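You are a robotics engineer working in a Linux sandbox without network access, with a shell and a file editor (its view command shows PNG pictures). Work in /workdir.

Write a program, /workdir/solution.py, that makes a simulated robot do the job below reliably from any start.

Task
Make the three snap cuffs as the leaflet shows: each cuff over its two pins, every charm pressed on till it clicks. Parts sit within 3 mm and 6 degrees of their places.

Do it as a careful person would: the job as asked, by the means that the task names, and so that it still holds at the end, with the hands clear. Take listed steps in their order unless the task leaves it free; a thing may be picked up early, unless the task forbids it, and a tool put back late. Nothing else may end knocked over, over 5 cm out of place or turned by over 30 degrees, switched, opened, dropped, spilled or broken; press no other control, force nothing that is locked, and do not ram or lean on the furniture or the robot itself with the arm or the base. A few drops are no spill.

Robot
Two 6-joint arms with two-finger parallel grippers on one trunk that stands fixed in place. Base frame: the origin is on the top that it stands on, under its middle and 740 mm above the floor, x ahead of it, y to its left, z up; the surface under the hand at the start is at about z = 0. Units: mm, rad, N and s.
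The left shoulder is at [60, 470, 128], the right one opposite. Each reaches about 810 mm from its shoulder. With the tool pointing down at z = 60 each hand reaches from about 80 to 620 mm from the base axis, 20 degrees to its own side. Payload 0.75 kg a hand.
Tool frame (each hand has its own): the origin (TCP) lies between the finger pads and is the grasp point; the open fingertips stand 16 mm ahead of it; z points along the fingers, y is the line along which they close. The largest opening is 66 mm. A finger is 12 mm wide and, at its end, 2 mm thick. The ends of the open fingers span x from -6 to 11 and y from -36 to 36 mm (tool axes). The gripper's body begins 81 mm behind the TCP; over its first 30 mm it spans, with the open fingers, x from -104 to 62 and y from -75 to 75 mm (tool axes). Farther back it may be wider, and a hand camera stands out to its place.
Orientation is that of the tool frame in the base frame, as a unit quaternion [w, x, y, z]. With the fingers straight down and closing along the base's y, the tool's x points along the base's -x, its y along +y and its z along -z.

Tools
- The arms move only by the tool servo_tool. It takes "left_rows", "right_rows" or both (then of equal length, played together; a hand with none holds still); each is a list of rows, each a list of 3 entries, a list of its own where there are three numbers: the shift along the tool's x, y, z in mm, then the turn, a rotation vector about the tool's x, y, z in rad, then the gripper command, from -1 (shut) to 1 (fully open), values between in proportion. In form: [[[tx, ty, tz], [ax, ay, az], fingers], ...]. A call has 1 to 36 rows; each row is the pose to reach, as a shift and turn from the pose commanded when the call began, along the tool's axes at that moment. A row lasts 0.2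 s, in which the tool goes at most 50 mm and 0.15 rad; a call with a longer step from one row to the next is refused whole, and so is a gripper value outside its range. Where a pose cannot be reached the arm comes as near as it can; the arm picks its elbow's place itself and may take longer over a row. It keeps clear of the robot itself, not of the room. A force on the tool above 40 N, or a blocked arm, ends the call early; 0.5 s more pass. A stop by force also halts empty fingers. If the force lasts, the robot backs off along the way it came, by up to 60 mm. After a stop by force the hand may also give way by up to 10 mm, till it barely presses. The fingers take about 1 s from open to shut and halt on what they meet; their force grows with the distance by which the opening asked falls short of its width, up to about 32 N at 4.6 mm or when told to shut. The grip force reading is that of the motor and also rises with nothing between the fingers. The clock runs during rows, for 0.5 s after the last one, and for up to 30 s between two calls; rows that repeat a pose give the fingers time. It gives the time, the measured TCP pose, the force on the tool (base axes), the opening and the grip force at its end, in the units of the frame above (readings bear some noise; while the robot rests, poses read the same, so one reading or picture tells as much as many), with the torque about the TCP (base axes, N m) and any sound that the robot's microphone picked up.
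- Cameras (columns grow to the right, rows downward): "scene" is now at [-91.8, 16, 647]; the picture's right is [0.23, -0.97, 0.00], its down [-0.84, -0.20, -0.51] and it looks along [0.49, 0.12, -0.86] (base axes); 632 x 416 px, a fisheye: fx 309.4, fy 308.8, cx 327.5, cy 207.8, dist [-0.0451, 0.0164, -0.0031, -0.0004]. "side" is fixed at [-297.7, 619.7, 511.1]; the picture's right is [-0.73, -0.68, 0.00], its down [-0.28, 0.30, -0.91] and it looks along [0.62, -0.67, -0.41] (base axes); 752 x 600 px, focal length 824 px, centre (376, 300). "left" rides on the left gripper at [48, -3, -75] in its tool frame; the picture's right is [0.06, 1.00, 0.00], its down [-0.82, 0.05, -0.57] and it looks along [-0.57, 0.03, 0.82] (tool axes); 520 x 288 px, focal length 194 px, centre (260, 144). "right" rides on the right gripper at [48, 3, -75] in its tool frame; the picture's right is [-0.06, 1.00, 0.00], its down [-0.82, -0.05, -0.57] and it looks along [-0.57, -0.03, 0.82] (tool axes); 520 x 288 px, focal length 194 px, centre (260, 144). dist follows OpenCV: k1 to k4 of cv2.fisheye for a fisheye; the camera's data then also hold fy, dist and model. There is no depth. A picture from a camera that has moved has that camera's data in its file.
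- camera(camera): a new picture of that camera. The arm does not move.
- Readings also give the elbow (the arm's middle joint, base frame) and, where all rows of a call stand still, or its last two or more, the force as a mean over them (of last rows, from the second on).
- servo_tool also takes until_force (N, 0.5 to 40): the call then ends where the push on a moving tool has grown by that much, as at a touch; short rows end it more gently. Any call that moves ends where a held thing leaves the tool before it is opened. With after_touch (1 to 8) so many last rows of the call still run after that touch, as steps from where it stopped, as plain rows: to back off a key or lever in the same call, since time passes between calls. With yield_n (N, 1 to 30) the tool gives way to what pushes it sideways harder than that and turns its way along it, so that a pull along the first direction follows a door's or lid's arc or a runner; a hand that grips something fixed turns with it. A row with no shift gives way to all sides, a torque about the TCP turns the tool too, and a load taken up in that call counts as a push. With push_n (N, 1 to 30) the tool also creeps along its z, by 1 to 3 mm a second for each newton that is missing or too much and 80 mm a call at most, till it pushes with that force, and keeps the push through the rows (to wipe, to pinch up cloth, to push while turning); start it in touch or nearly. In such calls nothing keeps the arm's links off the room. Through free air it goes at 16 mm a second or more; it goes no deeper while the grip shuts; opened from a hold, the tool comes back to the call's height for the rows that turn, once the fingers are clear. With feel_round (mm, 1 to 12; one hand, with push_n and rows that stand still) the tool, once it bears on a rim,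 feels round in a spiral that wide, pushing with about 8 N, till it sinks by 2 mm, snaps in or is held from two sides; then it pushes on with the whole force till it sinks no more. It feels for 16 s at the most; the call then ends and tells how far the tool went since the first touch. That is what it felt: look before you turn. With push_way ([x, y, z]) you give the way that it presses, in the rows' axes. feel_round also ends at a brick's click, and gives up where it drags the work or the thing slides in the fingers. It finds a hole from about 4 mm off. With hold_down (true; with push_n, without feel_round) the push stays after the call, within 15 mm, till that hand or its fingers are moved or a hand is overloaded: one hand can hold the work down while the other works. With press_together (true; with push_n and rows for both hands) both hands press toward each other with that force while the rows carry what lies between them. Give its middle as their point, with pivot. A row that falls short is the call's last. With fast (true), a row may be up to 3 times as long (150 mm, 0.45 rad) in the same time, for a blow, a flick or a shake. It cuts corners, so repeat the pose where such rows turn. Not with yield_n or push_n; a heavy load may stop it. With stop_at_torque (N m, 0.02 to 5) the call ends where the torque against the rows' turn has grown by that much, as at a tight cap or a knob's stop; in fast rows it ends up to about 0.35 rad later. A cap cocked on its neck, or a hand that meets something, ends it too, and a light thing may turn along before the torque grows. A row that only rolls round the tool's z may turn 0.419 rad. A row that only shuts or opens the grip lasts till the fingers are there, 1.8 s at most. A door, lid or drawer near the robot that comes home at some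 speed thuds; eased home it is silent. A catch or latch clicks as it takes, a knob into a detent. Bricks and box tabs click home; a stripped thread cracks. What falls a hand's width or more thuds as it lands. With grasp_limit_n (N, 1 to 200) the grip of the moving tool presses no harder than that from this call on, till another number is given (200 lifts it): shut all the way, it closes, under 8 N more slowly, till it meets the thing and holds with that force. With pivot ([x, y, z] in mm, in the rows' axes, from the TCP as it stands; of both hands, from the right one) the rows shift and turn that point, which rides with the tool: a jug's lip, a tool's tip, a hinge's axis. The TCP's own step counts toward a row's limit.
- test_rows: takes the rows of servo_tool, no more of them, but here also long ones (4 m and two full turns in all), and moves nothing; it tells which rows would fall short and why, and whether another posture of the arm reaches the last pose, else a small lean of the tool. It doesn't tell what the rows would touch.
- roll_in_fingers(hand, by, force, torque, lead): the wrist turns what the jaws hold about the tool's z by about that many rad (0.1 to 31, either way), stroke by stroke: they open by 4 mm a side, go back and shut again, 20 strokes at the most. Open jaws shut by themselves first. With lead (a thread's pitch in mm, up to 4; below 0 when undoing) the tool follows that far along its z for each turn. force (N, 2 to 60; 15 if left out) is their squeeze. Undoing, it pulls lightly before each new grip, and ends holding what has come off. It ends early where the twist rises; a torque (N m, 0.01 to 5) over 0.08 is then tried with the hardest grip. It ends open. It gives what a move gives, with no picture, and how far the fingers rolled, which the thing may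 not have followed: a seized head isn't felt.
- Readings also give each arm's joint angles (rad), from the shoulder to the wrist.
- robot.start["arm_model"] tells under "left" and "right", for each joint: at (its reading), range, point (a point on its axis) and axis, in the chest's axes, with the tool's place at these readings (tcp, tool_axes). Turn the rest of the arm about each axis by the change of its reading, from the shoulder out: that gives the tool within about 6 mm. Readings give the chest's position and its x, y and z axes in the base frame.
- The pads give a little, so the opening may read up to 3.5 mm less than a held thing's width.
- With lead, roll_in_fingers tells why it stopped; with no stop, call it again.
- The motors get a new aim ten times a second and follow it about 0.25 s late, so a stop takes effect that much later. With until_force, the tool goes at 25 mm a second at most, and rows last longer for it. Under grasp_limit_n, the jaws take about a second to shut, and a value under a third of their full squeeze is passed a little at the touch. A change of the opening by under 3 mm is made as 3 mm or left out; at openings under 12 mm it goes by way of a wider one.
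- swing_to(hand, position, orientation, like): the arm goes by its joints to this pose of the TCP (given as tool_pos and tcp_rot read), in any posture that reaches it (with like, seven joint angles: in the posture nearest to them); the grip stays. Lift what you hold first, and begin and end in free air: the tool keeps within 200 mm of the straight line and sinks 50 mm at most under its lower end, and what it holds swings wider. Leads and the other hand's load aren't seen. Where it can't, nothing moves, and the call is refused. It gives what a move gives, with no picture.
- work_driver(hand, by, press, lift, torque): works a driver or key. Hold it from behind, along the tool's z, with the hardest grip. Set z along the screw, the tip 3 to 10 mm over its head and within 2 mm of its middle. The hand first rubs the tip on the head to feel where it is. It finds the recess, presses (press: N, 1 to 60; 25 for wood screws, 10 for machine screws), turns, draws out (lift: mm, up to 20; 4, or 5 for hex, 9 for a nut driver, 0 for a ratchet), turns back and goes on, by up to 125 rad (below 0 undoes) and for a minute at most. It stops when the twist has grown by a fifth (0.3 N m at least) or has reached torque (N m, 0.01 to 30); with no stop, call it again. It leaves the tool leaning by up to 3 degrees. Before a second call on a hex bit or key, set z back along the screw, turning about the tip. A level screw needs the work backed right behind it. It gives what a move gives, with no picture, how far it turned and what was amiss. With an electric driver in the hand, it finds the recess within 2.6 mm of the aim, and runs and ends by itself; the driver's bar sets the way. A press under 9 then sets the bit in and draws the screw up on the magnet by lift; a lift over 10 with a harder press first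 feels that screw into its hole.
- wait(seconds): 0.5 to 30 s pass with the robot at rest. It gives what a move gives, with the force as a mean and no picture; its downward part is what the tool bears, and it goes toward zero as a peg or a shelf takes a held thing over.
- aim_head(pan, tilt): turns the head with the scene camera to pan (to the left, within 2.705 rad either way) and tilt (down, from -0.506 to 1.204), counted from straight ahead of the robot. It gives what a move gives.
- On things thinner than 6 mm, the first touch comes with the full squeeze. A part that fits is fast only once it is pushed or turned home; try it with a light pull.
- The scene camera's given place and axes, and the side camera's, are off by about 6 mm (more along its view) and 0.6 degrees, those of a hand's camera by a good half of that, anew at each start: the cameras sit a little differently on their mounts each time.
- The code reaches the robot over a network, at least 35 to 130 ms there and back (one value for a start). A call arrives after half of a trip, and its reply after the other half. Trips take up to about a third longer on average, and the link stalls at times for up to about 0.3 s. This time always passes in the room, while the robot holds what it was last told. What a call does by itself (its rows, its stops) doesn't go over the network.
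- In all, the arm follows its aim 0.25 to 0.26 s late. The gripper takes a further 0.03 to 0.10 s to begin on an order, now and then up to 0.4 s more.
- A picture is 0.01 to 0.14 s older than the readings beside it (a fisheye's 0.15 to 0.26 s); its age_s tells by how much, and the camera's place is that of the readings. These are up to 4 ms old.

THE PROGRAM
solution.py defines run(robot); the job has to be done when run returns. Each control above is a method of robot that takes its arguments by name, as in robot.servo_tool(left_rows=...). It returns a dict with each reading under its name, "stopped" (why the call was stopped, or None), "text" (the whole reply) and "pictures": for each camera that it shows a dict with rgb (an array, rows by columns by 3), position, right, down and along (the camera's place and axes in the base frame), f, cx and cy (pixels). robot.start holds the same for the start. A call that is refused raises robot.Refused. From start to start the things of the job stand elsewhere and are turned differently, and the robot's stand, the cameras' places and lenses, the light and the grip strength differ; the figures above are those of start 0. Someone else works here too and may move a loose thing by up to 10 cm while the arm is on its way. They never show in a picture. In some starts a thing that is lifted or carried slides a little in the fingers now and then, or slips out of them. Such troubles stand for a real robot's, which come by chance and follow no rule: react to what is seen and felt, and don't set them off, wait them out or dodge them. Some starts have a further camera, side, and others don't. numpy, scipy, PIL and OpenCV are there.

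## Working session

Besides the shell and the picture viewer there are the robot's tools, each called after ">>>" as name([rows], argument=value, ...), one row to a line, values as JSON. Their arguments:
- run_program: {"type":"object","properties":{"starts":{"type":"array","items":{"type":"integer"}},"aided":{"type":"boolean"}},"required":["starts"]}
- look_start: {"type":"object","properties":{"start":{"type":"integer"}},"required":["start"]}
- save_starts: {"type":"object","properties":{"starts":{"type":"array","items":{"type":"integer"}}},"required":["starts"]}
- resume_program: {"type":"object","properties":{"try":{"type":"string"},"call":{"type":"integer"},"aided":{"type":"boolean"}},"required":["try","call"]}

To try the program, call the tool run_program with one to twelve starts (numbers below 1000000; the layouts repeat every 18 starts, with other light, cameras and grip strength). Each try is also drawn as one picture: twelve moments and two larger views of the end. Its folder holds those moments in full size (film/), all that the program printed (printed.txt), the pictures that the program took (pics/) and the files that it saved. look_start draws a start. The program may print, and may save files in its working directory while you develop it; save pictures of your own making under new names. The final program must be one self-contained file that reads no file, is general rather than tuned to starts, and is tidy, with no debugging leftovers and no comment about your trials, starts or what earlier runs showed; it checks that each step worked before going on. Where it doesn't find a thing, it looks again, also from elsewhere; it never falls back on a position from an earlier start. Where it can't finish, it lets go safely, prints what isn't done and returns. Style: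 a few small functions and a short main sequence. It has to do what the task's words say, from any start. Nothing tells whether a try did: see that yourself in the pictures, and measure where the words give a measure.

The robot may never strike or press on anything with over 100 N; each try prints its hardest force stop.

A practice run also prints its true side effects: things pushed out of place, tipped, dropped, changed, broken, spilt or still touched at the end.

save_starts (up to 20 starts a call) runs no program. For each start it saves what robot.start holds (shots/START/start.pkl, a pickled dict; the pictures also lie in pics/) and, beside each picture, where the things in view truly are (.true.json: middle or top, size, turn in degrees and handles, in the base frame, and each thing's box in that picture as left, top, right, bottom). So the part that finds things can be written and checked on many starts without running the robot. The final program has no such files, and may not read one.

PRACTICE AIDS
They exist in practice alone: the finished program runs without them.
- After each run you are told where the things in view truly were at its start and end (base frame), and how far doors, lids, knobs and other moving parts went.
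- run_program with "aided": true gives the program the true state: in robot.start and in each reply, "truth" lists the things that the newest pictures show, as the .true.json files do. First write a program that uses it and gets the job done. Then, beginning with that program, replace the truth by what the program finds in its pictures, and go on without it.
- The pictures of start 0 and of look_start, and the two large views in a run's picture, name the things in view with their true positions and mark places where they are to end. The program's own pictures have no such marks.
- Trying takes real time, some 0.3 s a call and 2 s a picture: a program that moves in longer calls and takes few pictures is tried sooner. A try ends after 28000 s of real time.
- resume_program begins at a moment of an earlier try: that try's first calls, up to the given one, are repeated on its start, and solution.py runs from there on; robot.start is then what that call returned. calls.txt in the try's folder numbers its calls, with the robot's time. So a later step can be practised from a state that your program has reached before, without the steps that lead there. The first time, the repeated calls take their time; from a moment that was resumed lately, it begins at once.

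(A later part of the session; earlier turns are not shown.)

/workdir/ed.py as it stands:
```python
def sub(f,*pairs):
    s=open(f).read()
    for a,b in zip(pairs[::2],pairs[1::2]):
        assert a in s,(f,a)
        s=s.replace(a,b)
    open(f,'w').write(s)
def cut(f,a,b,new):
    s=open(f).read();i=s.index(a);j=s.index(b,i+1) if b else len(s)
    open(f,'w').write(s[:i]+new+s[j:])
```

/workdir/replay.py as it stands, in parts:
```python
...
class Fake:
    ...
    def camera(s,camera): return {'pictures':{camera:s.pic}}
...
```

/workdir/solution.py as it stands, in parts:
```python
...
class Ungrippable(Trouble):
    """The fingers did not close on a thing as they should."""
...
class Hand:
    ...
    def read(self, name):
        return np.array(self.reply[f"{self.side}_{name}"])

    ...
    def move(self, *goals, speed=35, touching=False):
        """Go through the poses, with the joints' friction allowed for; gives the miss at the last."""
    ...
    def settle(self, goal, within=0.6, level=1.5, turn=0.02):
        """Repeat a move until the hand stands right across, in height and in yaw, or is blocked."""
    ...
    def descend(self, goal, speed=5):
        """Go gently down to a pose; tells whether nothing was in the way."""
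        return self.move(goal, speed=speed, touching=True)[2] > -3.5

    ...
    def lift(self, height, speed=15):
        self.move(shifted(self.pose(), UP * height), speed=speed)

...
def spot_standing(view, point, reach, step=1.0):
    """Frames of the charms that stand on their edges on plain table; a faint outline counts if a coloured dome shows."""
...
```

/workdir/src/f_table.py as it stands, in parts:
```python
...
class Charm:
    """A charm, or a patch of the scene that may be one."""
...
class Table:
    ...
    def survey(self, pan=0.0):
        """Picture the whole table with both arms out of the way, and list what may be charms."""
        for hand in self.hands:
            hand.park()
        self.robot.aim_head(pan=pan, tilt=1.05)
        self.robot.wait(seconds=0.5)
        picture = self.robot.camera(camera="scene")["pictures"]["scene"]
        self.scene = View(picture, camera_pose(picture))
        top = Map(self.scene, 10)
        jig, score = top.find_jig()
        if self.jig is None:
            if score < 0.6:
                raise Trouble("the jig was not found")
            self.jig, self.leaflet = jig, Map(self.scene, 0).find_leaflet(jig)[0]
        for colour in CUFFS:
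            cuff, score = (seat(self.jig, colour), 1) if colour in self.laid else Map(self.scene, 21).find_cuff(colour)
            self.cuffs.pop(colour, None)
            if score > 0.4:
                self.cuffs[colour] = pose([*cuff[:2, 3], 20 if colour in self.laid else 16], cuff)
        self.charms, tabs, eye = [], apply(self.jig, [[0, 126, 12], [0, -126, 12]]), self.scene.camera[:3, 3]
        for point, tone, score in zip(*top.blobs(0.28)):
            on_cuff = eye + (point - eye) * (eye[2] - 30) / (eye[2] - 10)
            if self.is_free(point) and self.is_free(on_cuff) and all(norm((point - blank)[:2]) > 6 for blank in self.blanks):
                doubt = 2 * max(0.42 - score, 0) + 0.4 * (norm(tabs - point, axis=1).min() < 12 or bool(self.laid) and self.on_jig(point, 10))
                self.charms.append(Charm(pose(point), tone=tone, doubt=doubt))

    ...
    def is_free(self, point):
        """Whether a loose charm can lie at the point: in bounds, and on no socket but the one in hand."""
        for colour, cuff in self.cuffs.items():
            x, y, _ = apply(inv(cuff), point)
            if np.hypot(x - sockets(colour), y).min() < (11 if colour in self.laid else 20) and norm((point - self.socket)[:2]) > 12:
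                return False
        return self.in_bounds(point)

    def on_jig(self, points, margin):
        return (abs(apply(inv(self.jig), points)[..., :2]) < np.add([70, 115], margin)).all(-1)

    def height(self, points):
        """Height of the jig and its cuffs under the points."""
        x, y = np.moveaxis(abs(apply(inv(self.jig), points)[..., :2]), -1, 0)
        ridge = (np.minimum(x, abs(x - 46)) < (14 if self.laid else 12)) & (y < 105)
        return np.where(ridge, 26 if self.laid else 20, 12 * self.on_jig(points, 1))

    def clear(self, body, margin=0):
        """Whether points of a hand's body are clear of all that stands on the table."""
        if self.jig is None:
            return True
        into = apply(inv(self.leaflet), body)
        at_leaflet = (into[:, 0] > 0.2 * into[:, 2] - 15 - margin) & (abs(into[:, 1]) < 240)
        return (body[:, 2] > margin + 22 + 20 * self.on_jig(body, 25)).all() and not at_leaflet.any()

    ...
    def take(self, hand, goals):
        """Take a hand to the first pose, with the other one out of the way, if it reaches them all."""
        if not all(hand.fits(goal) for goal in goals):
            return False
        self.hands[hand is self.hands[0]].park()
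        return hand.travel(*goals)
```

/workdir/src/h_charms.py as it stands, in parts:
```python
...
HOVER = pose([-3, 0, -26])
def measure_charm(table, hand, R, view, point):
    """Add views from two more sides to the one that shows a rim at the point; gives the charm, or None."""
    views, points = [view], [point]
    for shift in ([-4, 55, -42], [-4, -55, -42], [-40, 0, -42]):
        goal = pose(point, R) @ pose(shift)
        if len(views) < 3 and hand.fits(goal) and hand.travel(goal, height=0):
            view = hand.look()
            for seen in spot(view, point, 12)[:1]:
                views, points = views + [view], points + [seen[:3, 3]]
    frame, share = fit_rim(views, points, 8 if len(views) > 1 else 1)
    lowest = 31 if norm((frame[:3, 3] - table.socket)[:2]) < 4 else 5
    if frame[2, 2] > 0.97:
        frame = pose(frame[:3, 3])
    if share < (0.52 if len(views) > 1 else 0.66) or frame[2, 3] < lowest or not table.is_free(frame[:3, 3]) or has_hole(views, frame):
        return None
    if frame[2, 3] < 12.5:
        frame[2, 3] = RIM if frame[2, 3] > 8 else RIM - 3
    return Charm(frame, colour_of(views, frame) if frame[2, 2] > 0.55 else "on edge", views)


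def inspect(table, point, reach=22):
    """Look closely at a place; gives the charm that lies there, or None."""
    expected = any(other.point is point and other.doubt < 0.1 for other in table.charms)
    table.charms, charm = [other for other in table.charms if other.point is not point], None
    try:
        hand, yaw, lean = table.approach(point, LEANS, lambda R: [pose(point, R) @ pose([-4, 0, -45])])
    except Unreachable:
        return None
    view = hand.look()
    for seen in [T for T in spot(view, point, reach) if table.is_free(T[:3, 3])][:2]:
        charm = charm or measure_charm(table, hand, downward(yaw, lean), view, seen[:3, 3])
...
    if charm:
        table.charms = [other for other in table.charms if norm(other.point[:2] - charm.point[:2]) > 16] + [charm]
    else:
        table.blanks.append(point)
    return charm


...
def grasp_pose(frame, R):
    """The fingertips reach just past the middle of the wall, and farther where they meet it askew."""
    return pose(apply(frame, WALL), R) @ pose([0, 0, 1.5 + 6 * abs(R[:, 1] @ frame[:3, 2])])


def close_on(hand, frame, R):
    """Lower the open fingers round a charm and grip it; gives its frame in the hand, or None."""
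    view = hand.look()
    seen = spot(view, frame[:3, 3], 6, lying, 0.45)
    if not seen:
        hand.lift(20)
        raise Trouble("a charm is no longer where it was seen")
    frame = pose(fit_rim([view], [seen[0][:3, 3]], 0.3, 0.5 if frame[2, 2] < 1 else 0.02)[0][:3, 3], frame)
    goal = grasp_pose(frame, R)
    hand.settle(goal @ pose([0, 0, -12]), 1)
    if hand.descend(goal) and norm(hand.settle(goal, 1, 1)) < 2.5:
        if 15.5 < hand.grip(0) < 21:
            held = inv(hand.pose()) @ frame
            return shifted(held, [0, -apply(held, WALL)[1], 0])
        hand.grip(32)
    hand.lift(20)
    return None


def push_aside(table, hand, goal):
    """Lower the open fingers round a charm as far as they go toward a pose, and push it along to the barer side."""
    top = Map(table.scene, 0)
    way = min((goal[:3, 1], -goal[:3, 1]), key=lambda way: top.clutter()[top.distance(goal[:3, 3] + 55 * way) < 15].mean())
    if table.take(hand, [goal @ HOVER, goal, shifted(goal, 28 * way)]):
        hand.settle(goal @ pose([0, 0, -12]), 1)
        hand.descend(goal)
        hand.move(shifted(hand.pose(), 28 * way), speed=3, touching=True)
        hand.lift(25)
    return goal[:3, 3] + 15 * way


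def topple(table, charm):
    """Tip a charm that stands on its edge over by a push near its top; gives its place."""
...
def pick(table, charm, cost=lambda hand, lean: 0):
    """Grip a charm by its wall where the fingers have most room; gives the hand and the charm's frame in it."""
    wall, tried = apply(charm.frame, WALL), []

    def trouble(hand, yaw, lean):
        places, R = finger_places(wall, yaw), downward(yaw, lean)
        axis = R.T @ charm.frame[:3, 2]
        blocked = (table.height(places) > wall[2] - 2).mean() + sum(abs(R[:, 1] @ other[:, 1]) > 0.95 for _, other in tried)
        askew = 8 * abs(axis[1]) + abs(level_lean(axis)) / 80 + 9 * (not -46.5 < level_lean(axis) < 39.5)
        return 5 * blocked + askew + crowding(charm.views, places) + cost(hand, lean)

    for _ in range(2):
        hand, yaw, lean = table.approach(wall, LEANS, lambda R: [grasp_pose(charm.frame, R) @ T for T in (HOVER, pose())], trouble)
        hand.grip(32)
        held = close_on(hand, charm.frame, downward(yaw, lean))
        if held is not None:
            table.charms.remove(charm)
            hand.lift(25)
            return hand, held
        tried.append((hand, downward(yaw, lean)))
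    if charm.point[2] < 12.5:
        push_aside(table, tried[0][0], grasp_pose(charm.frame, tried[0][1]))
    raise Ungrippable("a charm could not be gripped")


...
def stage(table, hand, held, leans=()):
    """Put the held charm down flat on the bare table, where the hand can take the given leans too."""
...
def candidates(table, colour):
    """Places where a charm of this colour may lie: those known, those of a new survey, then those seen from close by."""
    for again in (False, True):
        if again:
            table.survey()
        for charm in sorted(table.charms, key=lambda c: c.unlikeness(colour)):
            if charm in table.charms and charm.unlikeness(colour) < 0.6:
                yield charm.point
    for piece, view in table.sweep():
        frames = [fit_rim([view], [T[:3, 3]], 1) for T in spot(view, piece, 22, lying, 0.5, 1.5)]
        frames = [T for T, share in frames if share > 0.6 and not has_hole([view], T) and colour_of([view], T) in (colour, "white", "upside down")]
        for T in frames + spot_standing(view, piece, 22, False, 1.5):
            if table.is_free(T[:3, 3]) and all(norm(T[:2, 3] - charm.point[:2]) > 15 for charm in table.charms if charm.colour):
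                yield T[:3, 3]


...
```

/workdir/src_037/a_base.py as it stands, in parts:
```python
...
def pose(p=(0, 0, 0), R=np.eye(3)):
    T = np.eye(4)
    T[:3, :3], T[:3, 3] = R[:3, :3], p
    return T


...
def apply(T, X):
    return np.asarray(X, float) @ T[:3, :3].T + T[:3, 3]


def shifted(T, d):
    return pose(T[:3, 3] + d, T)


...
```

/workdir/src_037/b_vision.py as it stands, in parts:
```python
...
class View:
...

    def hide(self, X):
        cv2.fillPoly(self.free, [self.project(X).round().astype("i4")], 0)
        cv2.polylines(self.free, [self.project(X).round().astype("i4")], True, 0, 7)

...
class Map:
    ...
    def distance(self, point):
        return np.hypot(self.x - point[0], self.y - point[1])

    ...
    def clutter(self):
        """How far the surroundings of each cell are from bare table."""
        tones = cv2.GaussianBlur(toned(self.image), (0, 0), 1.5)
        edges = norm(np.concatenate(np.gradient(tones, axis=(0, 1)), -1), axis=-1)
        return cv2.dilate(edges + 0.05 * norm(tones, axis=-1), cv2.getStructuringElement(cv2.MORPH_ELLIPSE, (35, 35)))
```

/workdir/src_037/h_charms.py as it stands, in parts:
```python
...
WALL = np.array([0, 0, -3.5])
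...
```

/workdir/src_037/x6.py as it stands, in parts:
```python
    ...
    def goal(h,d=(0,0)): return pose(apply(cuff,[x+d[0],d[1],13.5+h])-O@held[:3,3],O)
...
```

```bash
cd /workdir; cat > t.py <<'E'
from ed import sub
h='src/h_charms.py';f='src/f_table.py'
sub(f,'''    def on_jig(self, points, margin):''','''    def is_new(self, point):
        """Whether the point is free and belongs to no charm that has been measured already."""
        return self.is_free(point) and all(norm((point - charm.point)[:2]) > 14 for charm in self.charms if charm.colour)

    def on_jig(self, points, margin):''',
'''    def clear(self, body, margin=0):''','''    def sidestep(self, point):
        """The small shift that centres fingertips at the point in a groove between the jig's ridges."""
        x, _, z = apply(inv(self.jig), point)
        return self.jig[:3, 0] * np.clip(np.copysign(23, x) - x, -3, 3) * (self.on_jig(point, [-32, -8]) and abs(x) > 8 and z < 22)

    def clear(self, body, margin=0):''',
'''        self.charms, tabs, eye = [], apply(self.jig, [[0, 126, 12], [0, -126, 12]]), self.scene.camera[:3, 3]
''','''        self.charms, tabs = [], apply(self.jig, [[0, 126, 12], [0, -126, 12]])
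''','''            on_cuff = eye + (point - eye) * (eye[2] - 30) / (eye[2] - 10)
''','''            on_cuff = self.scene.at_height(point, 32)
''')
sub('src/b_vision.py' if 'def hide' in open('src/b_vision.py').read() else 'src/a_base.py','''    def hide(self, X):''','''    def at_height(self, point, z):
        """Where the line of sight to a point has this height."""
        eye = self.camera[:3, 3]
        return eye + (point - eye) * (eye[2] - z) / (eye[2] - point[2])

    def hide(self, X):''')
sub(h,'''    views, points = [view], [point]
''','''    point = view.at_height(point, max(point[2], 26)) if table.on_jig(point, 0) else point
    views, points = [view], [point]
''','''< 4 else 5
''','''< 4 else 17 if table.on_jig(frame[:3, 3], -5) else 5
''','''if table.is_free(T[:3, 3])][:2]:''','''if table.is_new(T[:3, 3])][:2]:''',
'''    for seen in [] if charm else spot_standing(view, point, reach, expected)[:1]:
        charm = None if table.on_jig(seen[:3, 3], 5) else Charm(seen, "on edge", [view])
''','''    for seen in [] if charm else spot_standing(view, point, reach, expected):
        if not charm and table.is_new(seen[:3, 3]) and not table.on_jig(seen[:3, 3], 5):
            charm = Charm(seen, "on edge", [view])
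''','''    goal = grasp_pose(frame, R)
''','''    goal = shifted(grasp_pose(frame, R), hand.table.sidestep(apply(frame, WALL)))
''','''    way = min((goal[:3, 1], -goal[:3, 1]), key=lambda way: top.clutter()[top.distance(goal[:3, 3] + 55 * way) < 15].mean())
    if table.take(hand, [goal @ HOVER, goal, shifted(goal, 28 * way)]):
        hand.settle(goal @ pose([0, 0, -12]), 1)
        hand.descend(goal)
        hand.move(shifted(hand.pose(), 28 * way), speed=3, touching=True)
        hand.lift(25)
    return goal[:3, 3] + 15 * way
''','''    for way in sorted((goal[:3, 1], -goal[:3, 1]), key=lambda way: top.clutter()[top.distance(goal[:3, 3] + 55 * way) < 15].mean()):
        if table.take(hand, [goal @ HOVER, goal, shifted(goal, 28 * way)]):
            hand.settle(goal @ pose([0, 0, -12]), 1)
            hand.descend(goal)
            hand.move(shifted(hand.pose(), 28 * way), speed=3, touching=True)
            hand.lift(25)
            return goal[:3, 3] + 15 * way
    raise Ungrippable("a charm could not be pushed aside")
''','''            if table.is_free(T[:3, 3]) and all(norm(T[:2, 3] - charm.point[:2]) > 15 for charm in table.charms if charm.colour):
''','''            if table.is_new(T[:3, 3]):
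''','''    if charm.point[2] < 12.5:
        push_aside''','''    if charm.point[2] < 12.5 and not table.on_jig(charm.point, 0):
        push_aside''')
E
python t.py; ./mk; grep -n "def topple" -A 10 solution.py; grep -n "def face_up" -A 10 solution.py
```

```text
1039:def topple(table, charm):
1040-    """Tip a charm that stands on its edge over by a push near its top; gives its place."""
1041-    top = np.r_[apply(charm.frame, WALL)[:2], max(charm.point[2], RIM) + 5]
1042-    hand, yaw, lean = table.approach(top, LEANS, lambda R: [pose(top, R) @ T for T in (HOVER, pose())],
1043-                                     lambda hand, yaw, lean: 4 * abs(downward(yaw)[:, 0] @ charm.frame[:3, 2]))
1044-    hand.grip(38)
1045-    table.charms.remove(charm)
1046-    return push_aside(table, hand, pose(top, downward(yaw, lean))) - 5 * UP
1047-
1048-
1049-def pick(table, charm, cost=lambda hand, lean: 0):
1158:def face_up(table, charm):
1159-    """Lay a charm on its back if it lies otherwise; gives the charm as it then lies, or None."""
1160-    for _ in range(4):
1161-        if charm and charm.colour == "upside down":
1162-            charm = inspect(table, turn_over(table, charm), 30)
1163-        elif charm and charm.colour == "on edge":
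1164-            charm = inspect(table, topple(table, charm), 30)
1165-    return charm
1166-
1167-
1168-def fetch(table, colour):
```

```bash
cd /workdir; cat > t.py <<'E'
from ed import sub
sub('src/h_charms.py','''            charm = inspect(table, topple(table, charm), 30)
''','''            place = stage(table, *pick(table, charm))[0].point if table.on_jig(charm.point, 0) else topple(table, charm)
            charm = inspect(table, place, 30)
''')
E
python t.py; ./mk
```

```text
(no output)
```

>>> run_program(starts=[216,217,218,219,220,221,222,223,224,225,226,227], aided=true)

```text
start 216: the program ran to its end; ended at 1183 s after 794 calls; force stops 0; side effects: none; picture: runs/041_start216/film.png
truly, at the start (base frame, mm): brown leather cuff middle [356.0, 185.0, 20.0], turned 19.0 degrees; black leather cuff middle [328.0, 265.0, 20.0], turned 19.0 degrees; beige leather cuff middle [342.0, 225.0, 20.0], turned 19.0 degrees; teal snap charm middle [324.0, 4.0, 19.0], turned 10.0 degrees; yellow snap charm middle [164.0, -53.0, 7.0], turned -123.0 degrees; teal snap charm middle [438.0, -206.0, 7.0], turned -95.0 degrees; red snap charm middle [348.0, -277.0, 15.0], turned -75.0 degrees; white snap charm middle [299.0, -130.0, 13.0], turned -133.0 degrees; white snap charm middle [157.0, -115.0, 7.0], turned 87.0 degrees; red snap charm middle [183.0, 37.0, 7.0], turned -165.0 degrees; purple snap charm middle [281.0, 15.0, 19.0], turned 57.0 degrees; green snap charm middle [458.0, -375.0, 7.0], turned 90.0 degrees; purple snap charm middle [321.0, -405.0, 7.0], turned -180.0 degrees; charm board middle [279.0, -251.0, 7.0], turned -96.0 degrees; cuff rest middle [342.0, 225.0, 8.0], turned -71.0 degrees; cuff leaflet middle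 [576.0, 95.0, 133.0], turned -89.0 degrees
truly, at the end (base frame, mm): brown leather cuff middle [350.0, -10.0, 24.0], turned -90.0 degrees; black leather cuff middle [305.0, -10.0, 24.0], turned -90.0 degrees; beige leather cuff middle [342.0, 225.0, 20.0], turned 19.0 degrees; teal snap charm middle [350.0, -44.0, 31.0], turned 12.0 degrees; yellow snap charm middle [350.0, -10.0, 31.0], turned -139.0 degrees; teal snap charm middle [350.0, 24.0, 31.0], turned -75.0 degrees; red snap charm middle [304.0, -61.0, 31.0], turned -77.0 degrees; white snap charm middle [305.0, -27.0, 31.0], turned -135.0 degrees; white snap charm middle [305.0, 7.0, 31.0], turned 88.0 degrees; red snap charm middle [305.0, 41.0, 31.0], turned -106.0 degrees; purple snap charm middle [152.0, -181.0, 7.0], turned 121.0 degrees; green snap charm middle [458.0, -375.0, 7.0], turned 90.0 degrees; purple snap charm middle [321.0, -405.0, 7.0], turned -180.0 degrees; white round bead middle [329.0, 464.0, 15.0], turned 90.0 degrees; teal round bead middle [291.0, 464.0, 15.0], turned 90.0 degrees; black round bead middle [329.0, 502.0, 15.0], turned 90.0 degrees
Trouble: the beige cuff is not where it was seen
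Trouble: the beige cuff is not where it was seen
Trouble: the beige cuff is not where it was seen
Trouble: the beige cuff is not where it was seen
Trouble: the beige cuff is not where it was seen
Not done: the beige cuff, the purple charm on the beige cuff, the green charm on the beige cuff, the purple charm on the beige cuff
calls 794 tests 171 clock 1183.4 cpu 62 snaps 7

start 217: the program ran to its end; ended at 842 s after 559 calls; force stops 0; side effects: none; picture: runs/041_start217/film.png
truly, at the start (base frame, mm): brown leather cuff middle [194.0, 170.0, 20.0], turned -6.0 degrees; black leather cuff middle [203.0, 254.0, 20.0], turned -6.0 degrees; beige leather cuff middle [199.0, 212.0, 20.0], turned -6.0 degrees; teal snap charm middle [186.0, -5.0, 7.0], turned -165.0 degrees; yellow snap charm middle [148.0, -177.0, 7.0], turned -133.0 degrees; teal snap charm middle [423.0, -219.0, 7.0], turned 67.0 degrees; red snap charm middle [155.0, -232.0, 7.0], turned -25.0 degrees; white snap charm middle [411.0, -56.0, 7.0], turned 175.0 degrees; white snap charm middle [160.0, 41.0, 7.0], turned -36.0 degrees; red snap charm middle [95.0, 23.0, 7.0], turned -139.0 degrees; purple snap charm middle [433.0, -118.0, 7.0], turned -71.0 degrees; green snap charm middle [356.0, -415.0, 7.0], turned -27.0 degrees; purple snap charm middle [285.0, -20.0, 19.0], turned -175.0 degrees; cuff rest middle [199.0, 212.0, 8.0], turned -96.0 degrees; charm board middle [310.0, -245.0, 7.0], turned -90.0 degrees; orange letter bead middle [329.0, 388.0, 15.0], turned -90.0 degrees
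truly, at the end (base frame, mm): brown leather cuff middle [351.0, -11.0, 24.0], turned -90.0 degrees; black leather cuff middle [304.0, -11.0, 24.0], turned -90.0 degrees; beige leather cuff middle [205.0, 188.0, 20.0], turned -12.0 degrees; teal snap charm middle [351.0, -45.0, 31.0], turned 132.0 degrees; yellow snap charm middle [351.0, -11.0, 31.0], turned -137.0 degrees; teal snap charm middle [351.0, 23.0, 31.0], turned 93.0 degrees; red snap charm middle [304.0, -62.0, 31.0], turned -17.0 degrees; white snap charm middle [304.0, 6.0, 31.0], turned -170.0 degrees; white snap charm middle [304.0, -28.0, 31.0], turned 22.0 degrees; red snap charm middle [304.0, 40.0, 31.0], turned 140.0 degrees; purple snap charm middle [433.0, -118.0, 7.0], turned -71.0 degrees; green snap charm middle [356.0, -415.0, 7.0], turned -27.0 degrees; purple snap charm middle [180.0, -130.0, 7.0], turned -107.0 degrees; red letter bead middle [291.0, 502.0, 15.0], turned -90.0 degrees; purple letter bead middle [253.0, 464.0, 15.0], turned -90.0 degrees; bead peg board middle [310.0, 445.0, 6.0], turned -90.0 degrees
Trouble: the beige cuff is not where it was seen
Trouble: the beige cuff is not where it was seen
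Trouble: the beige cuff is not where it was seen
Trouble: the beige cuff is not where it was seen
Trouble: the beige cuff is not where it was seen
Not done: the beige cuff, the purple charm on the beige cuff, the green charm on the beige cuff, the purple charm on the beige cuff
calls 559 tests 95 clock 842.2 cpu 44 snaps 7

start 218: the program ran to its end; ended at 877 s after 588 calls; force stops 0; side effects: none; picture: runs/041_start218/film.png
truly, at the start (base frame, mm): brown leather cuff middle [466.0, 197.0, 20.0], turned 16.0 degrees; black leather cuff middle [443.0, 278.0, 20.0], turned 16.0 degrees; beige leather cuff middle [455.0, 237.0, 20.0], turned 16.0 degrees; teal snap charm middle [120.0, -271.0, 7.0], turned 133.0 degrees; yellow snap charm middle [430.0, -217.0, 7.0], turned 179.0 degrees; teal snap charm middle [195.0, -112.0, 7.0], turned -50.0 degrees; red snap charm middle [404.0, -169.0, 7.0], turned 82.0 degrees; white snap charm middle [240.0, 57.0, 19.0], turned 15.0 degrees; white snap charm middle [131.0, -54.0, 7.0], turned -30.0 degrees; red snap charm middle [254.0, -281.0, 15.0], turned -23.0 degrees; purple snap charm middle [398.0, 44.0, 7.0], turned 74.0 degrees; green snap charm middle [254.0, -162.0, 7.0], turned -17.0 degrees; purple snap charm middle [429.0, -5.0, 7.0], turned -95.0 degrees; charm board middle [286.0, -264.0, 7.0], turned -83.0 degrees; cuff leaflet middle [586.0, -105.0, 133.0], turned -95.0 degrees; cuff rest middle [455.0, 237.0, 8.0], turned -74.0 degrees
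truly, at the end (base frame, mm): brown leather cuff middle [351.0, -11.0, 24.0], turned 90.0 degrees; black leather cuff middle [305.0, -11.0, 24.0], turned -90.0 degrees; beige leather cuff middle [260.0, -10.0, 24.0], turned -90.0 degrees; teal snap charm middle [351.0, -45.0, 31.0], turned 130.0 degrees; yellow snap charm middle [351.0, -11.0, 31.0], turned -162.0 degrees; teal snap charm middle [351.0, 23.0, 31.0], turned -31.0 degrees; red snap charm middle [305.0, 40.0, 31.0], turned 107.0 degrees; white snap charm middle [305.0, -28.0, 31.0], turned -78.0 degrees; white snap charm middle [305.0, 6.0, 31.0], turned 45.0 degrees; red snap charm middle [305.0, -62.0, 31.0], turned 21.0 degrees; purple snap charm middle [260.0, 24.0, 31.0], turned 60.0 degrees; green snap charm middle [260.0, -10.0, 31.0], turned 7.0 degrees; purple snap charm middle [260.0, -44.0, 31.0], turned -67.0 degrees; teal round bead middle [291.0, 464.0, 15.0], turned 90.0 degrees; white round bead middle [329.0, 464.0, 15.0], turned 90.0 degrees; blue letter bead middle [291.0, 426.0, 15.0], turned -90.0 degrees
All three cuffs are made.
calls 588 tests 83 clock 877.1 cpu 22 snaps 10

start 219: the program ran to its end; ended at 1202 s after 786 calls; force stops 0; side effects: none; picture: runs/041_start219/film.png
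truly, at the start (base frame, mm): brown leather cuff middle [393.0, 197.0, 20.0], turned -9.0 degrees; black leather cuff middle [406.0, 280.0, 20.0], turned -9.0 degrees; beige leather cuff middle [399.0, 239.0, 20.0], turned -9.0 degrees; teal snap charm middle [462.0, -96.0, 7.0], turned -110.0 degrees; yellow snap charm middle [409.0, -184.0, 7.0], turned -25.0 degrees; teal snap charm middle [404.0, -363.0, 8.0], turned 107.0 degrees; red snap charm middle [201.0, 24.0, 7.0], turned -82.0 degrees; white snap charm middle [186.0, -216.0, 7.0], turned 124.0 degrees; white snap charm middle [292.0, -321.0, 15.0], turned -128.0 degrees; red snap charm middle [68.0, -162.0, 7.0], turned -33.0 degrees; purple snap charm middle [212.0, -129.0, 7.0], turned 84.0 degrees; green snap charm middle [386.0, -288.0, 15.0], turned -128.0 degrees; purple snap charm middle [467.0, -221.0, 7.0], turned -122.0 degrees; charm board middle [327.0, -291.0, 7.0], turned -99.0 degrees; cuff rest middle [399.0, 239.0, 8.0], turned -99.0 degrees; cuff leaflet middle [615.0, -91.0, 133.0], turned -94.0 degrees
truly, at the end (base frame, mm): brown leather cuff middle [351.0, -10.0, 24.0], turned -90.0 degrees; black leather cuff middle [306.0, -11.0, 24.0], turned -90.0 degrees; beige leather cuff middle [259.0, -10.0, 24.0], turned -90.0 degrees; teal snap charm middle [351.0, -44.0, 31.0], turned -98.0 degrees; yellow snap charm middle [351.0, -10.0, 31.0], turned -7.0 degrees; teal snap charm middle [351.0, 24.0, 31.0], turned 166.0 degrees; red snap charm middle [306.0, 40.0, 31.0], turned -73.0 degrees; white snap charm middle [306.0, -28.0, 31.0], turned 136.0 degrees; white snap charm middle [306.0, 6.0, 31.0], turned -51.0 degrees; red snap charm middle [306.0, -62.0, 31.0], turned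 -107.0 degrees; purple snap charm middle [259.0, -44.0, 31.0], turned 98.0 degrees; green snap charm middle [259.0, -10.0, 31.0], turned -160.0 degrees; purple snap charm middle [259.0, 24.0, 31.0], turned -150.0 degrees; teal round bead middle [291.0, 464.0, 15.0], turned 90.0 degrees; white round bead middle [329.0, 464.0, 15.0], turned 90.0 degrees; red letter bead middle [291.0, 502.0, 15.0], turned -90.0 degrees
Trouble: a charm is no longer where it was seen
All three cuffs are made.
calls 786 tests 120 clock 1202.2 cpu 29 snaps 10

start 220: the program ran to its end; ended at 939 s after 664 calls; force stops 0; side effects: none; picture: runs/041_start220/film.png
truly, at the start (base frame, mm): brown leather cuff middle [324.0, 172.0, 20.0], turned -16.0 degrees; black leather cuff middle [347.0, 252.0, 20.0], turned -16.0 degrees; beige leather cuff middle [336.0, 212.0, 20.0], turned -16.0 degrees; teal snap charm middle [407.0, -18.0, 7.0], turned -116.0 degrees; yellow snap charm middle [179.0, -102.0, 7.0], turned -38.0 degrees; teal snap charm middle [328.0, -213.0, 7.0], turned -71.0 degrees; red snap charm middle [436.0, -374.0, 7.0], turned 178.0 degrees; white snap charm middle [68.0, -265.0, 7.0], turned -63.0 degrees; white snap charm middle [395.0, -201.0, 7.0], turned 42.0 degrees; red snap charm middle [195.0, 14.0, 7.0], turned -177.0 degrees; purple snap charm middle [384.0, -366.0, 7.0], turned -64.0 degrees; green snap charm middle [265.0, -146.0, 15.0], turned 96.0 degrees; purple snap charm middle [211.0, -15.0, 7.0], turned 48.0 degrees; charm board middle [206.0, -221.0, 7.0], turned -78.0 degrees; cuff rest middle [336.0, 212.0, 8.0], turned -106.0 degrees; cuff leaflet middle [610.0, -87.0, 133.0], turned -96.0 degrees
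truly, at the end (base frame, mm): brown leather cuff middle [351.0, -10.0, 24.0], turned -90.0 degrees; black leather cuff middle [305.0, -11.0, 24.0], turned -90.0 degrees; beige leather cuff middle [259.0, -10.0, 24.0], turned -90.0 degrees; teal snap charm middle [351.0, 24.0, 31.0], turned -108.0 degrees; yellow snap charm middle [351.0, -10.0, 31.0], turned -49.0 degrees; teal snap charm middle [351.0, -44.0, 31.0], turned -59.0 degrees; red snap charm middle [305.0, 40.0, 31.0], turned -132.0 degrees; white snap charm middle [305.0, -28.0, 31.0], turned -159.0 degrees; white snap charm middle [305.0, 6.0, 31.0], turned 66.0 degrees; red snap charm middle [305.0, -62.0, 31.0], turned 167.0 degrees; purple snap charm middle [259.0, -44.0, 31.0], turned -17.0 degrees; green snap charm middle [259.0, -10.0, 31.0], turned 106.0 degrees; purple snap charm middle [259.0, 24.0, 31.0], turned -137.0 degrees; blue letter bead middle [291.0, 426.0, 15.0], turned -90.0 degrees; red letter bead middle [291.0, 502.0, 15.0], turned -90.0 degrees; purple letter bead middle [253.0, 464.0, 15.0], turned -90.0 degrees
All three cuffs are made.
calls 664 tests 92 clock 939.4 cpu 24 snaps 10

start 221: the program ran to its end; ended at 873 s after 589 calls; force stops 0; side effects: none; picture: runs/041_start221/film.png
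truly, at the start (base frame, mm): brown leather cuff middle [241.0, 123.0, 20.0], turned 19.0 degrees; black leather cuff middle [214.0, 203.0, 20.0], turned 19.0 degrees; beige leather cuff middle [228.0, 163.0, 20.0], turned 19.0 degrees; teal snap charm middle [232.0, -33.0, 19.0], turned -32.0 degrees; yellow snap charm middle [405.0, -97.0, 7.0], turned -145.0 degrees; teal snap charm middle [301.0, -419.0, 7.0], turned 37.0 degrees; red snap charm middle [95.0, -158.0, 7.0], turned -46.0 degrees; white snap charm middle [98.0, -78.0, 7.0], turned 60.0 degrees; white snap charm middle [388.0, 68.0, 7.0], turned 15.0 degrees; red snap charm middle [144.0, -87.0, 7.0], turned 132.0 degrees; purple snap charm middle [234.0, -426.0, 7.0], turned -155.0 degrees; green snap charm middle [282.0, -146.0, 19.0], turned 1.0 degrees; purple snap charm middle [215.0, -472.0, 7.0], turned 2.0 degrees; cuff rest middle [228.0, 163.0, 8.0], turned -71.0 degrees; cuff leaflet middle [556.0, -37.0, 133.0], turned -97.0 degrees; charm board middle [260.0, -295.0, 7.0], turned -90.0 degrees
truly, at the end (base frame, mm): brown leather cuff middle [302.0, -61.0, 24.0], turned -90.0 degrees; black leather cuff middle [255.0, -60.0, 24.0], turned -90.0 degrees; beige leather cuff middle [210.0, -59.0, 24.0], turned -90.0 degrees; teal snap charm middle [302.0, -95.0, 31.0], turned -113.0 degrees; yellow snap charm middle [302.0, -61.0, 31.0], turned -134.0 degrees; teal snap charm middle [302.0, -27.0, 31.0], turned 87.0 degrees; red snap charm middle [255.0, -111.0, 31.0], turned -100.0 degrees; white snap charm middle [255.0, -77.0, 31.0], turned -8.0 degrees; white snap charm middle [255.0, -43.0, 31.0], turned -1.0 degrees; red snap charm middle [255.0, -9.0, 31.0], turned 85.0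 degrees; purple snap charm middle [210.0, -93.0, 31.0], turned -98.0 degrees; green snap charm middle [210.0, -59.0, 31.0], turned 96.0 degrees; purple snap charm middle [210.0, -25.0, 31.0], turned 77.0 degrees; red letter bead middle [241.0, 452.0, 15.0], turned -90.0 degrees; bead peg board middle [260.0, 395.0, 6.0], turned -90.0 degrees; blue letter bead middle [241.0, 376.0, 15.0], turned -90.0 degrees
All three cuffs are made.
calls 589 tests 76 clock 873.4 cpu 21 snaps 10

start 222: the program ran to its end; ended at 986 s after 701 calls; force stops 0; side effects: none; picture: runs/041_start222/film.png
truly, at the start (base frame, mm): brown leather cuff middle [398.0, 206.0, 20.0], turned 7.0 degrees; black leather cuff middle [388.0, 289.0, 20.0], turned 7.0 degrees; beige leather cuff middle [393.0, 248.0, 20.0], turned 7.0 degrees; teal snap charm middle [426.0, -301.0, 8.0], turned -44.0 degrees; yellow snap charm middle [132.0, -70.0, 7.0], turned -62.0 degrees; teal snap charm middle [480.0, -131.0, 7.0], turned 110.0 degrees; red snap charm middle [475.0, -273.0, 7.0], turned 138.0 degrees; white snap charm middle [434.0, -25.0, 7.0], turned 113.0 degrees; white snap charm middle [188.0, 118.0, 7.0], turned 0.0 degrees; red snap charm middle [135.0, -242.0, 7.0], turned 6.0 degrees; purple snap charm middle [171.0, -353.0, 7.0], turned -43.0 degrees; green snap charm middle [466.0, -176.0, 7.0], turned 112.0 degrees; purple snap charm middle [197.0, -172.0, 7.0], turned -153.0 degrees; charm board middle [334.0, -254.0, 7.0], turned -84.0 degrees; cuff rest middle [393.0, 248.0, 8.0], turned -83.0 degrees; cuff leaflet middle [624.0, -31.0, 133.0], turned -92.0 degrees
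truly, at the end (base frame, mm): brown leather cuff middle [351.0, -10.0, 24.0], turned -90.0 degrees; black leather cuff middle [305.0, -11.0, 24.0], turned -90.0 degrees; beige leather cuff middle [259.0, -10.0, 24.0], turned -90.0 degrees; teal snap charm middle [351.0, 24.0, 31.0], turned 44.0 degrees; yellow snap charm middle [351.0, -10.0, 31.0], turned -110.0 degrees; teal snap charm middle [352.0, -44.0, 31.0], turned 129.0 degrees; red snap charm middle [305.0, -62.0, 31.0], turned -141.0 degrees; white snap charm middle [305.0, 6.0, 31.0], turned 104.0 degrees; white snap charm middle [305.0, -28.0, 31.0], turned 8.0 degrees; red snap charm middle [305.0, 40.0, 31.0], turned -2.0 degrees; purple snap charm middle [259.0, -44.0, 31.0], turned -25.0 degrees; green snap charm middle [259.0, -10.0, 31.0], turned 142.0 degrees; purple snap charm middle [259.0, 24.0, 31.0], turned -133.0 degrees; red letter bead middle [291.0, 502.0, 15.0], turned -90.0 degrees; blue letter bead middle [291.0, 426.0, 15.0], turned -90.0 degrees; purple letter bead middle [253.0, 464.0, 15.0], turned -90.0 degrees
All three cuffs are made.
calls 701 tests 119 clock 986.5 cpu 30 snaps 10

start 223: the program ran to its end; ended at 1641 s after 1133 calls; force stops 0; side effects: none; picture: runs/041_start223/film.png
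truly, at the start (base frame, mm): brown leather cuff middle [297.0, 181.0, 20.0], turned -20.0 degrees; black leather cuff middle [325.0, 260.0, 20.0], turned -20.0 degrees; beige leather cuff middle [311.0, 220.0, 20.0], turned -20.0 degrees; teal snap charm middle [323.0, -370.0, 7.0], turned -2.0 degrees; yellow snap charm middle [490.0, -306.0, 7.0], turned 83.0 degrees; teal snap charm middle [103.0, 24.0, 7.0], turned 53.0 degrees; red snap charm middle [325.0, -138.0, 7.0], turned 134.0 degrees; white snap charm middle [437.0, -116.0, 7.0], turned -18.0 degrees; white snap charm middle [179.0, -78.0, 7.0], turned -70.0 degrees; red snap charm middle [67.0, -132.0, 7.0], turned 48.0 degrees; purple snap charm middle [416.0, 76.0, 7.0], turned 118.0 degrees; green snap charm middle [429.0, -196.0, 7.0], turned -11.0 degrees; purple snap charm middle [460.0, 10.0, 7.0], turned -74.0 degrees; cuff rest middle [311.0, 220.0, 8.0], turned -110.0 degrees; charm board middle [328.0, -250.0, 7.0], turned -86.0 degrees; cuff leaflet middle [625.0, 11.0, 133.0], turned -80.0 degrees
truly, at the end (base frame, mm): brown leather cuff middle [350.0, -10.0, 24.0], turned -90.0 degrees; black leather cuff middle [304.0, -11.0, 24.0], turned -90.0 degrees; beige leather cuff middle [260.0, -11.0, 24.0], turned -90.0 degrees; teal snap charm middle [350.0, 24.0, 31.0], turned 42.0 degrees; yellow snap charm middle [350.0, -10.0, 31.0], turned 121.0 degrees; teal snap charm middle [350.0, -44.0, 31.0], turned 127.0 degrees; red snap charm middle [304.0, 40.0, 31.0], turned 125.0 degrees; white snap charm middle [304.0, 6.0, 31.0], turned 2.0 degrees; white snap charm middle [304.0, -28.0, 31.0], turned -77.0 degrees; red snap charm middle [304.0, -62.0, 31.0], turned -44.0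 degrees; purple snap charm middle [260.0, -45.0, 31.0], turned 96.0 degrees; green snap charm middle [260.0, -11.0, 31.0], turned -23.0 degrees; purple snap charm middle [260.0, 23.0, 31.0], turned -64.0 degrees; teal round bead middle [291.0, 464.0, 15.0], turned 90.0 degrees; red letter bead middle [291.0, 502.0, 15.0], turned -90.0 degrees; white round bead middle [329.0, 464.0, 15.0], turned 90.0 degrees
Trouble: a charm could not be gripped
Trouble: no green charm was found
All three cuffs are made.
calls 1133 tests 232 clock 1640.8 cpu 93 snaps 10

start 224: the program ran to its end; ended at 1230 s after 840 calls; force stops 0; side effects: none; picture: runs/041_start224/film.png
truly, at the start (base frame, mm): brown leather cuff middle [232.0, 203.0, 20.0], turned -9.0 degrees; black leather cuff middle [246.0, 286.0, 20.0], turned -9.0 degrees; beige leather cuff middle [239.0, 244.0, 20.0], turned -9.0 degrees; teal snap charm middle [312.0, -338.0, 7.0], turned 169.0 degrees; yellow snap charm middle [482.0, -368.0, 7.0], turned -82.0 degrees; teal snap charm middle [449.0, -110.0, 7.0], turned 180.0 degrees; red snap charm middle [74.0, -298.0, 7.0], turned -12.0 degrees; white snap charm middle [158.0, 37.0, 7.0], turned 144.0 degrees; white snap charm middle [405.0, -134.0, 7.0], turned -60.0 degrees; red snap charm middle [60.0, -149.0, 7.0], turned 145.0 degrees; purple snap charm middle [188.0, -67.0, 7.0], turned -70.0 degrees; green snap charm middle [324.0, -91.0, 19.0], turned -151.0 degrees; purple snap charm middle [361.0, -274.0, 15.0], turned 130.0 degrees; black round bead middle [367.0, 502.0, 15.0], turned 90.0 degrees; pink letter bead middle [367.0, 426.0, 15.0], turned -90.0 degrees; white round bead middle [329.0, 464.0, 15.0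], turned 90.0 degrees
truly, at the end (base frame, mm): brown leather cuff middle [351.0, -11.0, 24.0], turned -90.0 degrees; black leather cuff middle [304.0, -11.0, 24.0], turned -90.0 degrees; beige leather cuff middle [258.0, -11.0, 24.0], turned -90.0 degrees; teal snap charm middle [351.0, -45.0, 31.0], turned -164.0 degrees; yellow snap charm middle [351.0, -11.0, 31.0], turned -39.0 degrees; teal snap charm middle [350.0, 23.0, 31.0], turned -164.0 degrees; red snap charm middle [304.0, -62.0, 31.0], turned -144.0 degrees; white snap charm middle [304.0, -28.0, 31.0], turned 171.0 degrees; white snap charm middle [304.0, 6.0, 31.0], turned -146.0 degrees; red snap charm middle [304.0, 40.0, 31.0], turned 57.0 degrees; purple snap charm middle [258.0, -45.0, 31.0], turned -63.0 degrees; green snap charm middle [258.0, -11.0, 31.0], turned -79.0 degrees; purple snap charm middle [258.0, 23.0, 31.0], turned 148.0 degrees; red letter bead middle [291.0, 502.0, 15.0], turned -90.0 degrees; blue letter bead middle [291.0, 426.0, 15.0], turned -90.0 degrees; purple letter bead middle [253.0, 464.0, 15.0], turned -90.0 degrees
Trouble: a charm could not be gripped
All three cuffs are made.
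calls 840 tests 143 clock 1229.8 cpu 33 snaps 10

start 225: the program ran to its end; ended at 1147 s after 758 calls; force stops 0; side effects: none; picture: runs/041_start225/film.png
truly, at the start (base frame, mm): brown leather cuff middle [292.0, 197.0, 20.0], turned -5.0 degrees; black leather cuff middle [299.0, 280.0, 20.0], turned -5.0 degrees; beige leather cuff middle [296.0, 238.0, 20.0], turned -5.0 degrees; teal snap charm middle [425.0, -6.0, 7.0], turned -48.0 degrees; yellow snap charm middle [158.0, -124.0, 7.0], turned 122.0 degrees; teal snap charm middle [498.0, -161.0, 7.0], turned 83.0 degrees; red snap charm middle [288.0, -156.0, 7.0], turned 77.0 degrees; white snap charm middle [216.0, 66.0, 7.0], turned -157.0 degrees; white snap charm middle [401.0, -111.0, 7.0], turned -19.0 degrees; red snap charm middle [370.0, 14.0, 19.0], turned 138.0 degrees; purple snap charm middle [424.0, -261.0, 7.0], turned 38.0 degrees; green snap charm middle [160.0, -307.0, 7.0], turned 132.0 degrees; purple snap charm middle [173.0, -358.0, 7.0], turned 168.0 degrees; charm board middle [310.0, -245.0, 7.0], turned -90.0 degrees; cuff rest middle [296.0, 238.0, 8.0], turned -95.0 degrees; cuff leaflet middle [588.0, 112.0, 133.0], turned -80.0 degrees
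truly, at the end (base frame, mm): brown leather cuff middle [352.0, -11.0, 24.0], turned -90.0 degrees; black leather cuff middle [305.0, -10.0, 24.0], turned -90.0 degrees; beige leather cuff middle [260.0, -11.0, 24.0], turned -90.0 degrees; teal snap charm middle [351.0, -45.0, 31.0], turned -56.0 degrees; yellow snap charm middle [352.0, -11.0, 31.0], turned 105.0 degrees; teal snap charm middle [352.0, 23.0, 31.0], turned 136.0 degrees; red snap charm middle [305.0, 41.0, 31.0], turned -131.0 degrees; white snap charm middle [305.0, -27.0, 31.0], turned 148.0 degrees; white snap charm middle [305.0, 7.0, 31.0], turned 169.0 degrees; red snap charm middle [305.0, -61.0, 31.0], turned 69.0 degrees; purple snap charm middle [260.0, 23.0, 31.0], turned 76.0 degrees; green snap charm middle [260.0, -11.0, 31.0], turned 141.0 degrees; purple snap charm middle [260.0, -45.0, 31.0], turned -171.0 degrees; blue letter bead middle [291.0, 426.0, 15.0], turned -90.0 degrees; red letter bead middle [291.0, 502.0, 15.0], turned -90.0 degrees; purple letter bead middle [253.0, 464.0, 15.0], turned -90.0 degrees
Trouble: a thing slipped out of the right hand
All three cuffs are made.
calls 758 tests 103 clock 1147.2 cpu 27 snaps 10

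start 226: the program ran to its end; ended at 947 s after 605 calls; force stops 0; side effects: none; picture: runs/041_start226/film.png
truly, at the start (base frame, mm): brown leather cuff middle [361.0, 200.0, 20.0], turned -12.0 degrees; black leather cuff middle [379.0, 282.0, 20.0], turned -12.0 degrees; beige leather cuff middle [370.0, 241.0, 20.0], turned -12.0 degrees; teal snap charm middle [435.0, -186.0, 7.0], turned -118.0 degrees; yellow snap charm middle [120.0, -216.0, 7.0], turned 38.0 degrees; teal snap charm middle [369.0, -381.0, 7.0], turned -169.0 degrees; red snap charm middle [319.0, -182.0, 15.0], turned 121.0 degrees; white snap charm middle [420.0, -226.0, 7.0], turned 9.0 degrees; white snap charm middle [153.0, -94.0, 7.0], turned 144.0 degrees; red snap charm middle [209.0, 75.0, 7.0], turned -15.0 degrees; purple snap charm middle [453.0, -287.0, 7.0], turned 70.0 degrees; green snap charm middle [425.0, -22.0, 7.0], turned -50.0 degrees; purple snap charm middle [141.0, -140.0, 7.0], turned 135.0 degrees; charm board middle [306.0, -231.0, 7.0], turned -94.0 degrees; cuff rest middle [370.0, 241.0, 8.0], turned -102.0 degrees; cuff leaflet middle [614.0, -56.0, 133.0], turned -80.0 degrees
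truly, at the end (base frame, mm): brown leather cuff middle [351.0, -11.0, 24.0], turned -90.0 degrees; black leather cuff middle [304.0, -11.0, 24.0], turned -90.0 degrees; beige leather cuff middle [259.0, -11.0, 24.0], turned -90.0 degrees; teal snap charm middle [351.0, 23.0, 31.0], turned -78.0 degrees; yellow snap charm middle [351.0, -11.0, 31.0], turned 6.0 degrees; teal snap charm middle [351.0, -45.0, 31.0], turned -130.0 degrees; red snap charm middle [304.0, -62.0, 31.0], turned -152.0 degrees; white snap charm middle [304.0, 6.0, 31.0], turned 38.0 degrees; white snap charm middle [304.0, -28.0, 31.0], turned -156.0 degrees; red snap charm middle [304.0, 40.0, 31.0], turned 48.0 degrees; purple snap charm middle [259.0, 23.0, 31.0], turned 113.0 degrees; green snap charm middle [259.0, -11.0, 31.0], turned -37.0 degrees; purple snap charm middle [259.0, -45.0, 31.0], turned 109.0 degrees; teal round bead middle [291.0, 464.0, 15.0], turned 90.0 degrees; white round bead middle [329.0, 464.0, 15.0], turned 90.0 degrees; blue letter bead middle [291.0, 426.0, 15.0], turned -90.0 degrees
All three cuffs are made.
calls 605 tests 80 clock 946.8 cpu 23 snaps 10

start 227: the program ran to its end; ended at 1022 s after 669 calls; force stops 0; side effects: none; picture: runs/041_start227/film.png
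truly, at the start (base frame, mm): brown leather cuff middle [310.0, 207.0, 20.0], turned 10.0 degrees; black leather cuff middle [295.0, 289.0, 20.0], turned 10.0 degrees; beige leather cuff middle [302.0, 248.0, 20.0], turned 10.0 degrees; teal snap charm middle [354.0, -331.0, 7.0], turned 133.0 degrees; yellow snap charm middle [214.0, -88.0, 7.0], turned -137.0 degrees; teal snap charm middle [408.0, -105.0, 7.0], turned -104.0 degrees; red snap charm middle [330.0, -29.0, 19.0], turned 137.0 degrees; white snap charm middle [147.0, -94.0, 7.0], turned -24.0 degrees; white snap charm middle [414.0, 29.0, 7.0], turned -143.0 degrees; red snap charm middle [118.0, -146.0, 7.0], turned 173.0 degrees; purple snap charm middle [275.0, -249.0, 15.0], turned -81.0 degrees; green snap charm middle [182.0, -177.0, 7.0], turned 44.0 degrees; purple snap charm middle [154.0, -309.0, 7.0], turned -56.0 degrees; cuff rest middle [302.0, 248.0, 8.0], turned -80.0 degrees; charm board middle [306.0, -235.0, 7.0], turned -86.0 degrees; cuff leaflet middle [603.0, -114.0, 133.0], turned -92.0 degrees
truly, at the end (base frame, mm): brown leather cuff middle [350.0, -11.0, 24.0], turned -90.0 degrees; black leather cuff middle [304.0, -10.0, 24.0], turned -90.0 degrees; beige leather cuff middle [302.0, 248.0, 20.0], turned 10.0 degrees; teal snap charm middle [350.0, -45.0, 31.0], turned 161.0 degrees; yellow snap charm middle [350.0, -11.0, 31.0], turned -80.0 degrees; teal snap charm middle [350.0, 23.0, 31.0], turned -91.0 degrees; red snap charm middle [304.0, 41.0, 31.0], turned -161.0 degrees; white snap charm middle [304.0, -27.0, 31.0], turned -14.0 degrees; white snap charm middle [304.0, 7.0, 31.0], turned -133.0 degrees; red snap charm middle [304.0, -61.0, 31.0],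 turned 70.0 degrees; purple snap charm middle [275.0, -249.0, 15.0], turned -81.0 degrees; green snap charm middle [182.0, -177.0, 7.0], turned 44.0 degrees; purple snap charm middle [154.0, -309.0, 7.0], turned -56.0 degrees; teal round bead middle [291.0, 464.0, 15.0], turned 90.0 degrees; red letter bead middle [291.0, 502.0, 15.0], turned -90.0 degrees; white round bead middle [329.0, 464.0, 15.0], turned 90.0 degrees
Trouble: the beige cuff is not where it was seen
Trouble: the beige cuff is not where it was seen
Trouble: the beige cuff is not where it was seen
Trouble: the beige cuff is not where it was seen
Trouble: the beige cuff is not where it was seen
Not done: the beige cuff, the purple charm on the beige cuff, the green charm on the beige cuff, the purple charm on the beige cuff
calls 669 tests 121 clock 1021.6 cpu 46 snaps 7
```

```bash
cd /workdir; for s in 216 217 227; do echo == $s; grep -E "reach_cuff|rings|pick_cuff|lay_cuff" runs/041_start$s/trace.txt | grep -E "beige" | sed -E 's/  +/ /g' | cut -c1-190 | head -16; done; diff <(cat src_037/[a-i]_*.py) <(cat src/[a-i]_*.py) | grep -c '^[<>]'
```

```text
== 216
 136 211 lay_cuff beige
 136 211 pick_cuff beige False
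 136 211 reach_cuff beige False
 139 215 rings -> v139 beige T(339.2 157.0 -3.3 y-100.2 t1) [-10.8 3. -19.3 -0.6 0. -7.7] 0.33
 139 215 pick_cuff !! Ungrippable('the beige cuff is not where it was seen')
 139 215 pick_cuff beige True
 139 215 reach_cuff beige True
 142 220 rings -> v142 beige T(341.1 159.1 13.5 y-99.5 t2) [-8.9 5.1 -2.5 -1.6 0.4 -7. ] 0.36
 142 220 pick_cuff !! Ungrippable('the beige cuff is not where it was seen')
 142 220 lay_cuff !! Ungrippable('the beige cuff is not where it was seen')
 182 281 lay_cuff beige
 182 281 pick_cuff beige False
 182 281 reach_cuff beige False
 185 285 rings -> v185 beige T(340.0 156.8 -2.8 y-98.9 t0) [-10. 2.8 -18.8 -0.3 0. -6.4] 0.36
 185 285 pick_cuff !! Ungrippable('the beige cuff is not where it was seen')
 185 285 pick_cuff beige True
== 217
 88 140 lay_cuff beige
 88 140 pick_cuff beige False
 88 140 reach_cuff beige False
 93 149 rings -> v93 beige T(287.2 130.8 5.6 y-67.9 t1) [ 13.2 6.8 -10.4 0.7 0.2 7.1] 0.23
 93 149 pick_cuff !! Ungrippable('the beige cuff is not where it was seen')
 93 149 pick_cuff beige True
 93 149 reach_cuff beige True
 96 154 rings -> v96 beige T(283.5 128.9 13.8 y-69.8 t20) [ 9.5 4.9 -2.2 13.7 -14.4 3.8] 0.22
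 96 154 pick_cuff !! Ungrippable('the beige cuff is not where it was seen')
 96 154 lay_cuff !! Ungrippable('the beige cuff is not where it was seen')
 104 170 lay_cuff beige
 104 170 pick_cuff beige False
 104 170 reach_cuff beige False
 107 173 rings -> v107 beige T(287.9 130.9 6.9 y-67.5 t1) [13.9 6.9 -9.1 0.6 0.2 7.5] 0.17
 107 173 pick_cuff !! Ungrippable('the beige cuff is not where it was seen')
 107 173 pick_cuff beige True
== 227
 101 168 lay_cuff beige
 101 168 pick_cuff beige False
 101 168 reach_cuff beige False
 104 172 rings -> v104 beige T(360.0 134.2 40.2 y-95.1 t1) [-4. -7.8 24.2 -0.7 0.1 -2.6] 0.13
 104 172 pick_cuff !! Ungrippable('the beige cuff is not where it was seen')
 104 172 pick_cuff beige True
 104 172 reach_cuff beige True
 107 177 rings -> v107 beige T(367.9 147.0 13.8 y-93.8 t7) [ 3.9 5. -2.2 4. -6.2 -1.5] 0.10
 107 177 pick_cuff !! Ungrippable('the beige cuff is not where it was seen')
 107 177 lay_cuff !! Ungrippable('the beige cuff is not where it was seen')
 131 216 lay_cuff beige
 131 216 pick_cuff beige False
 131 216 reach_cuff beige False
 136 226 rings -> v136 beige T(359.6 133.9 39.1 y-91.1 t1) [-4.4 -8.1 23.1 -0.8 0. 1.4] 0.15
 136 226 pick_cuff !! Ungrippable('the beige cuff is not where it was seen')
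 136 226 pick_cuff beige True
107
```

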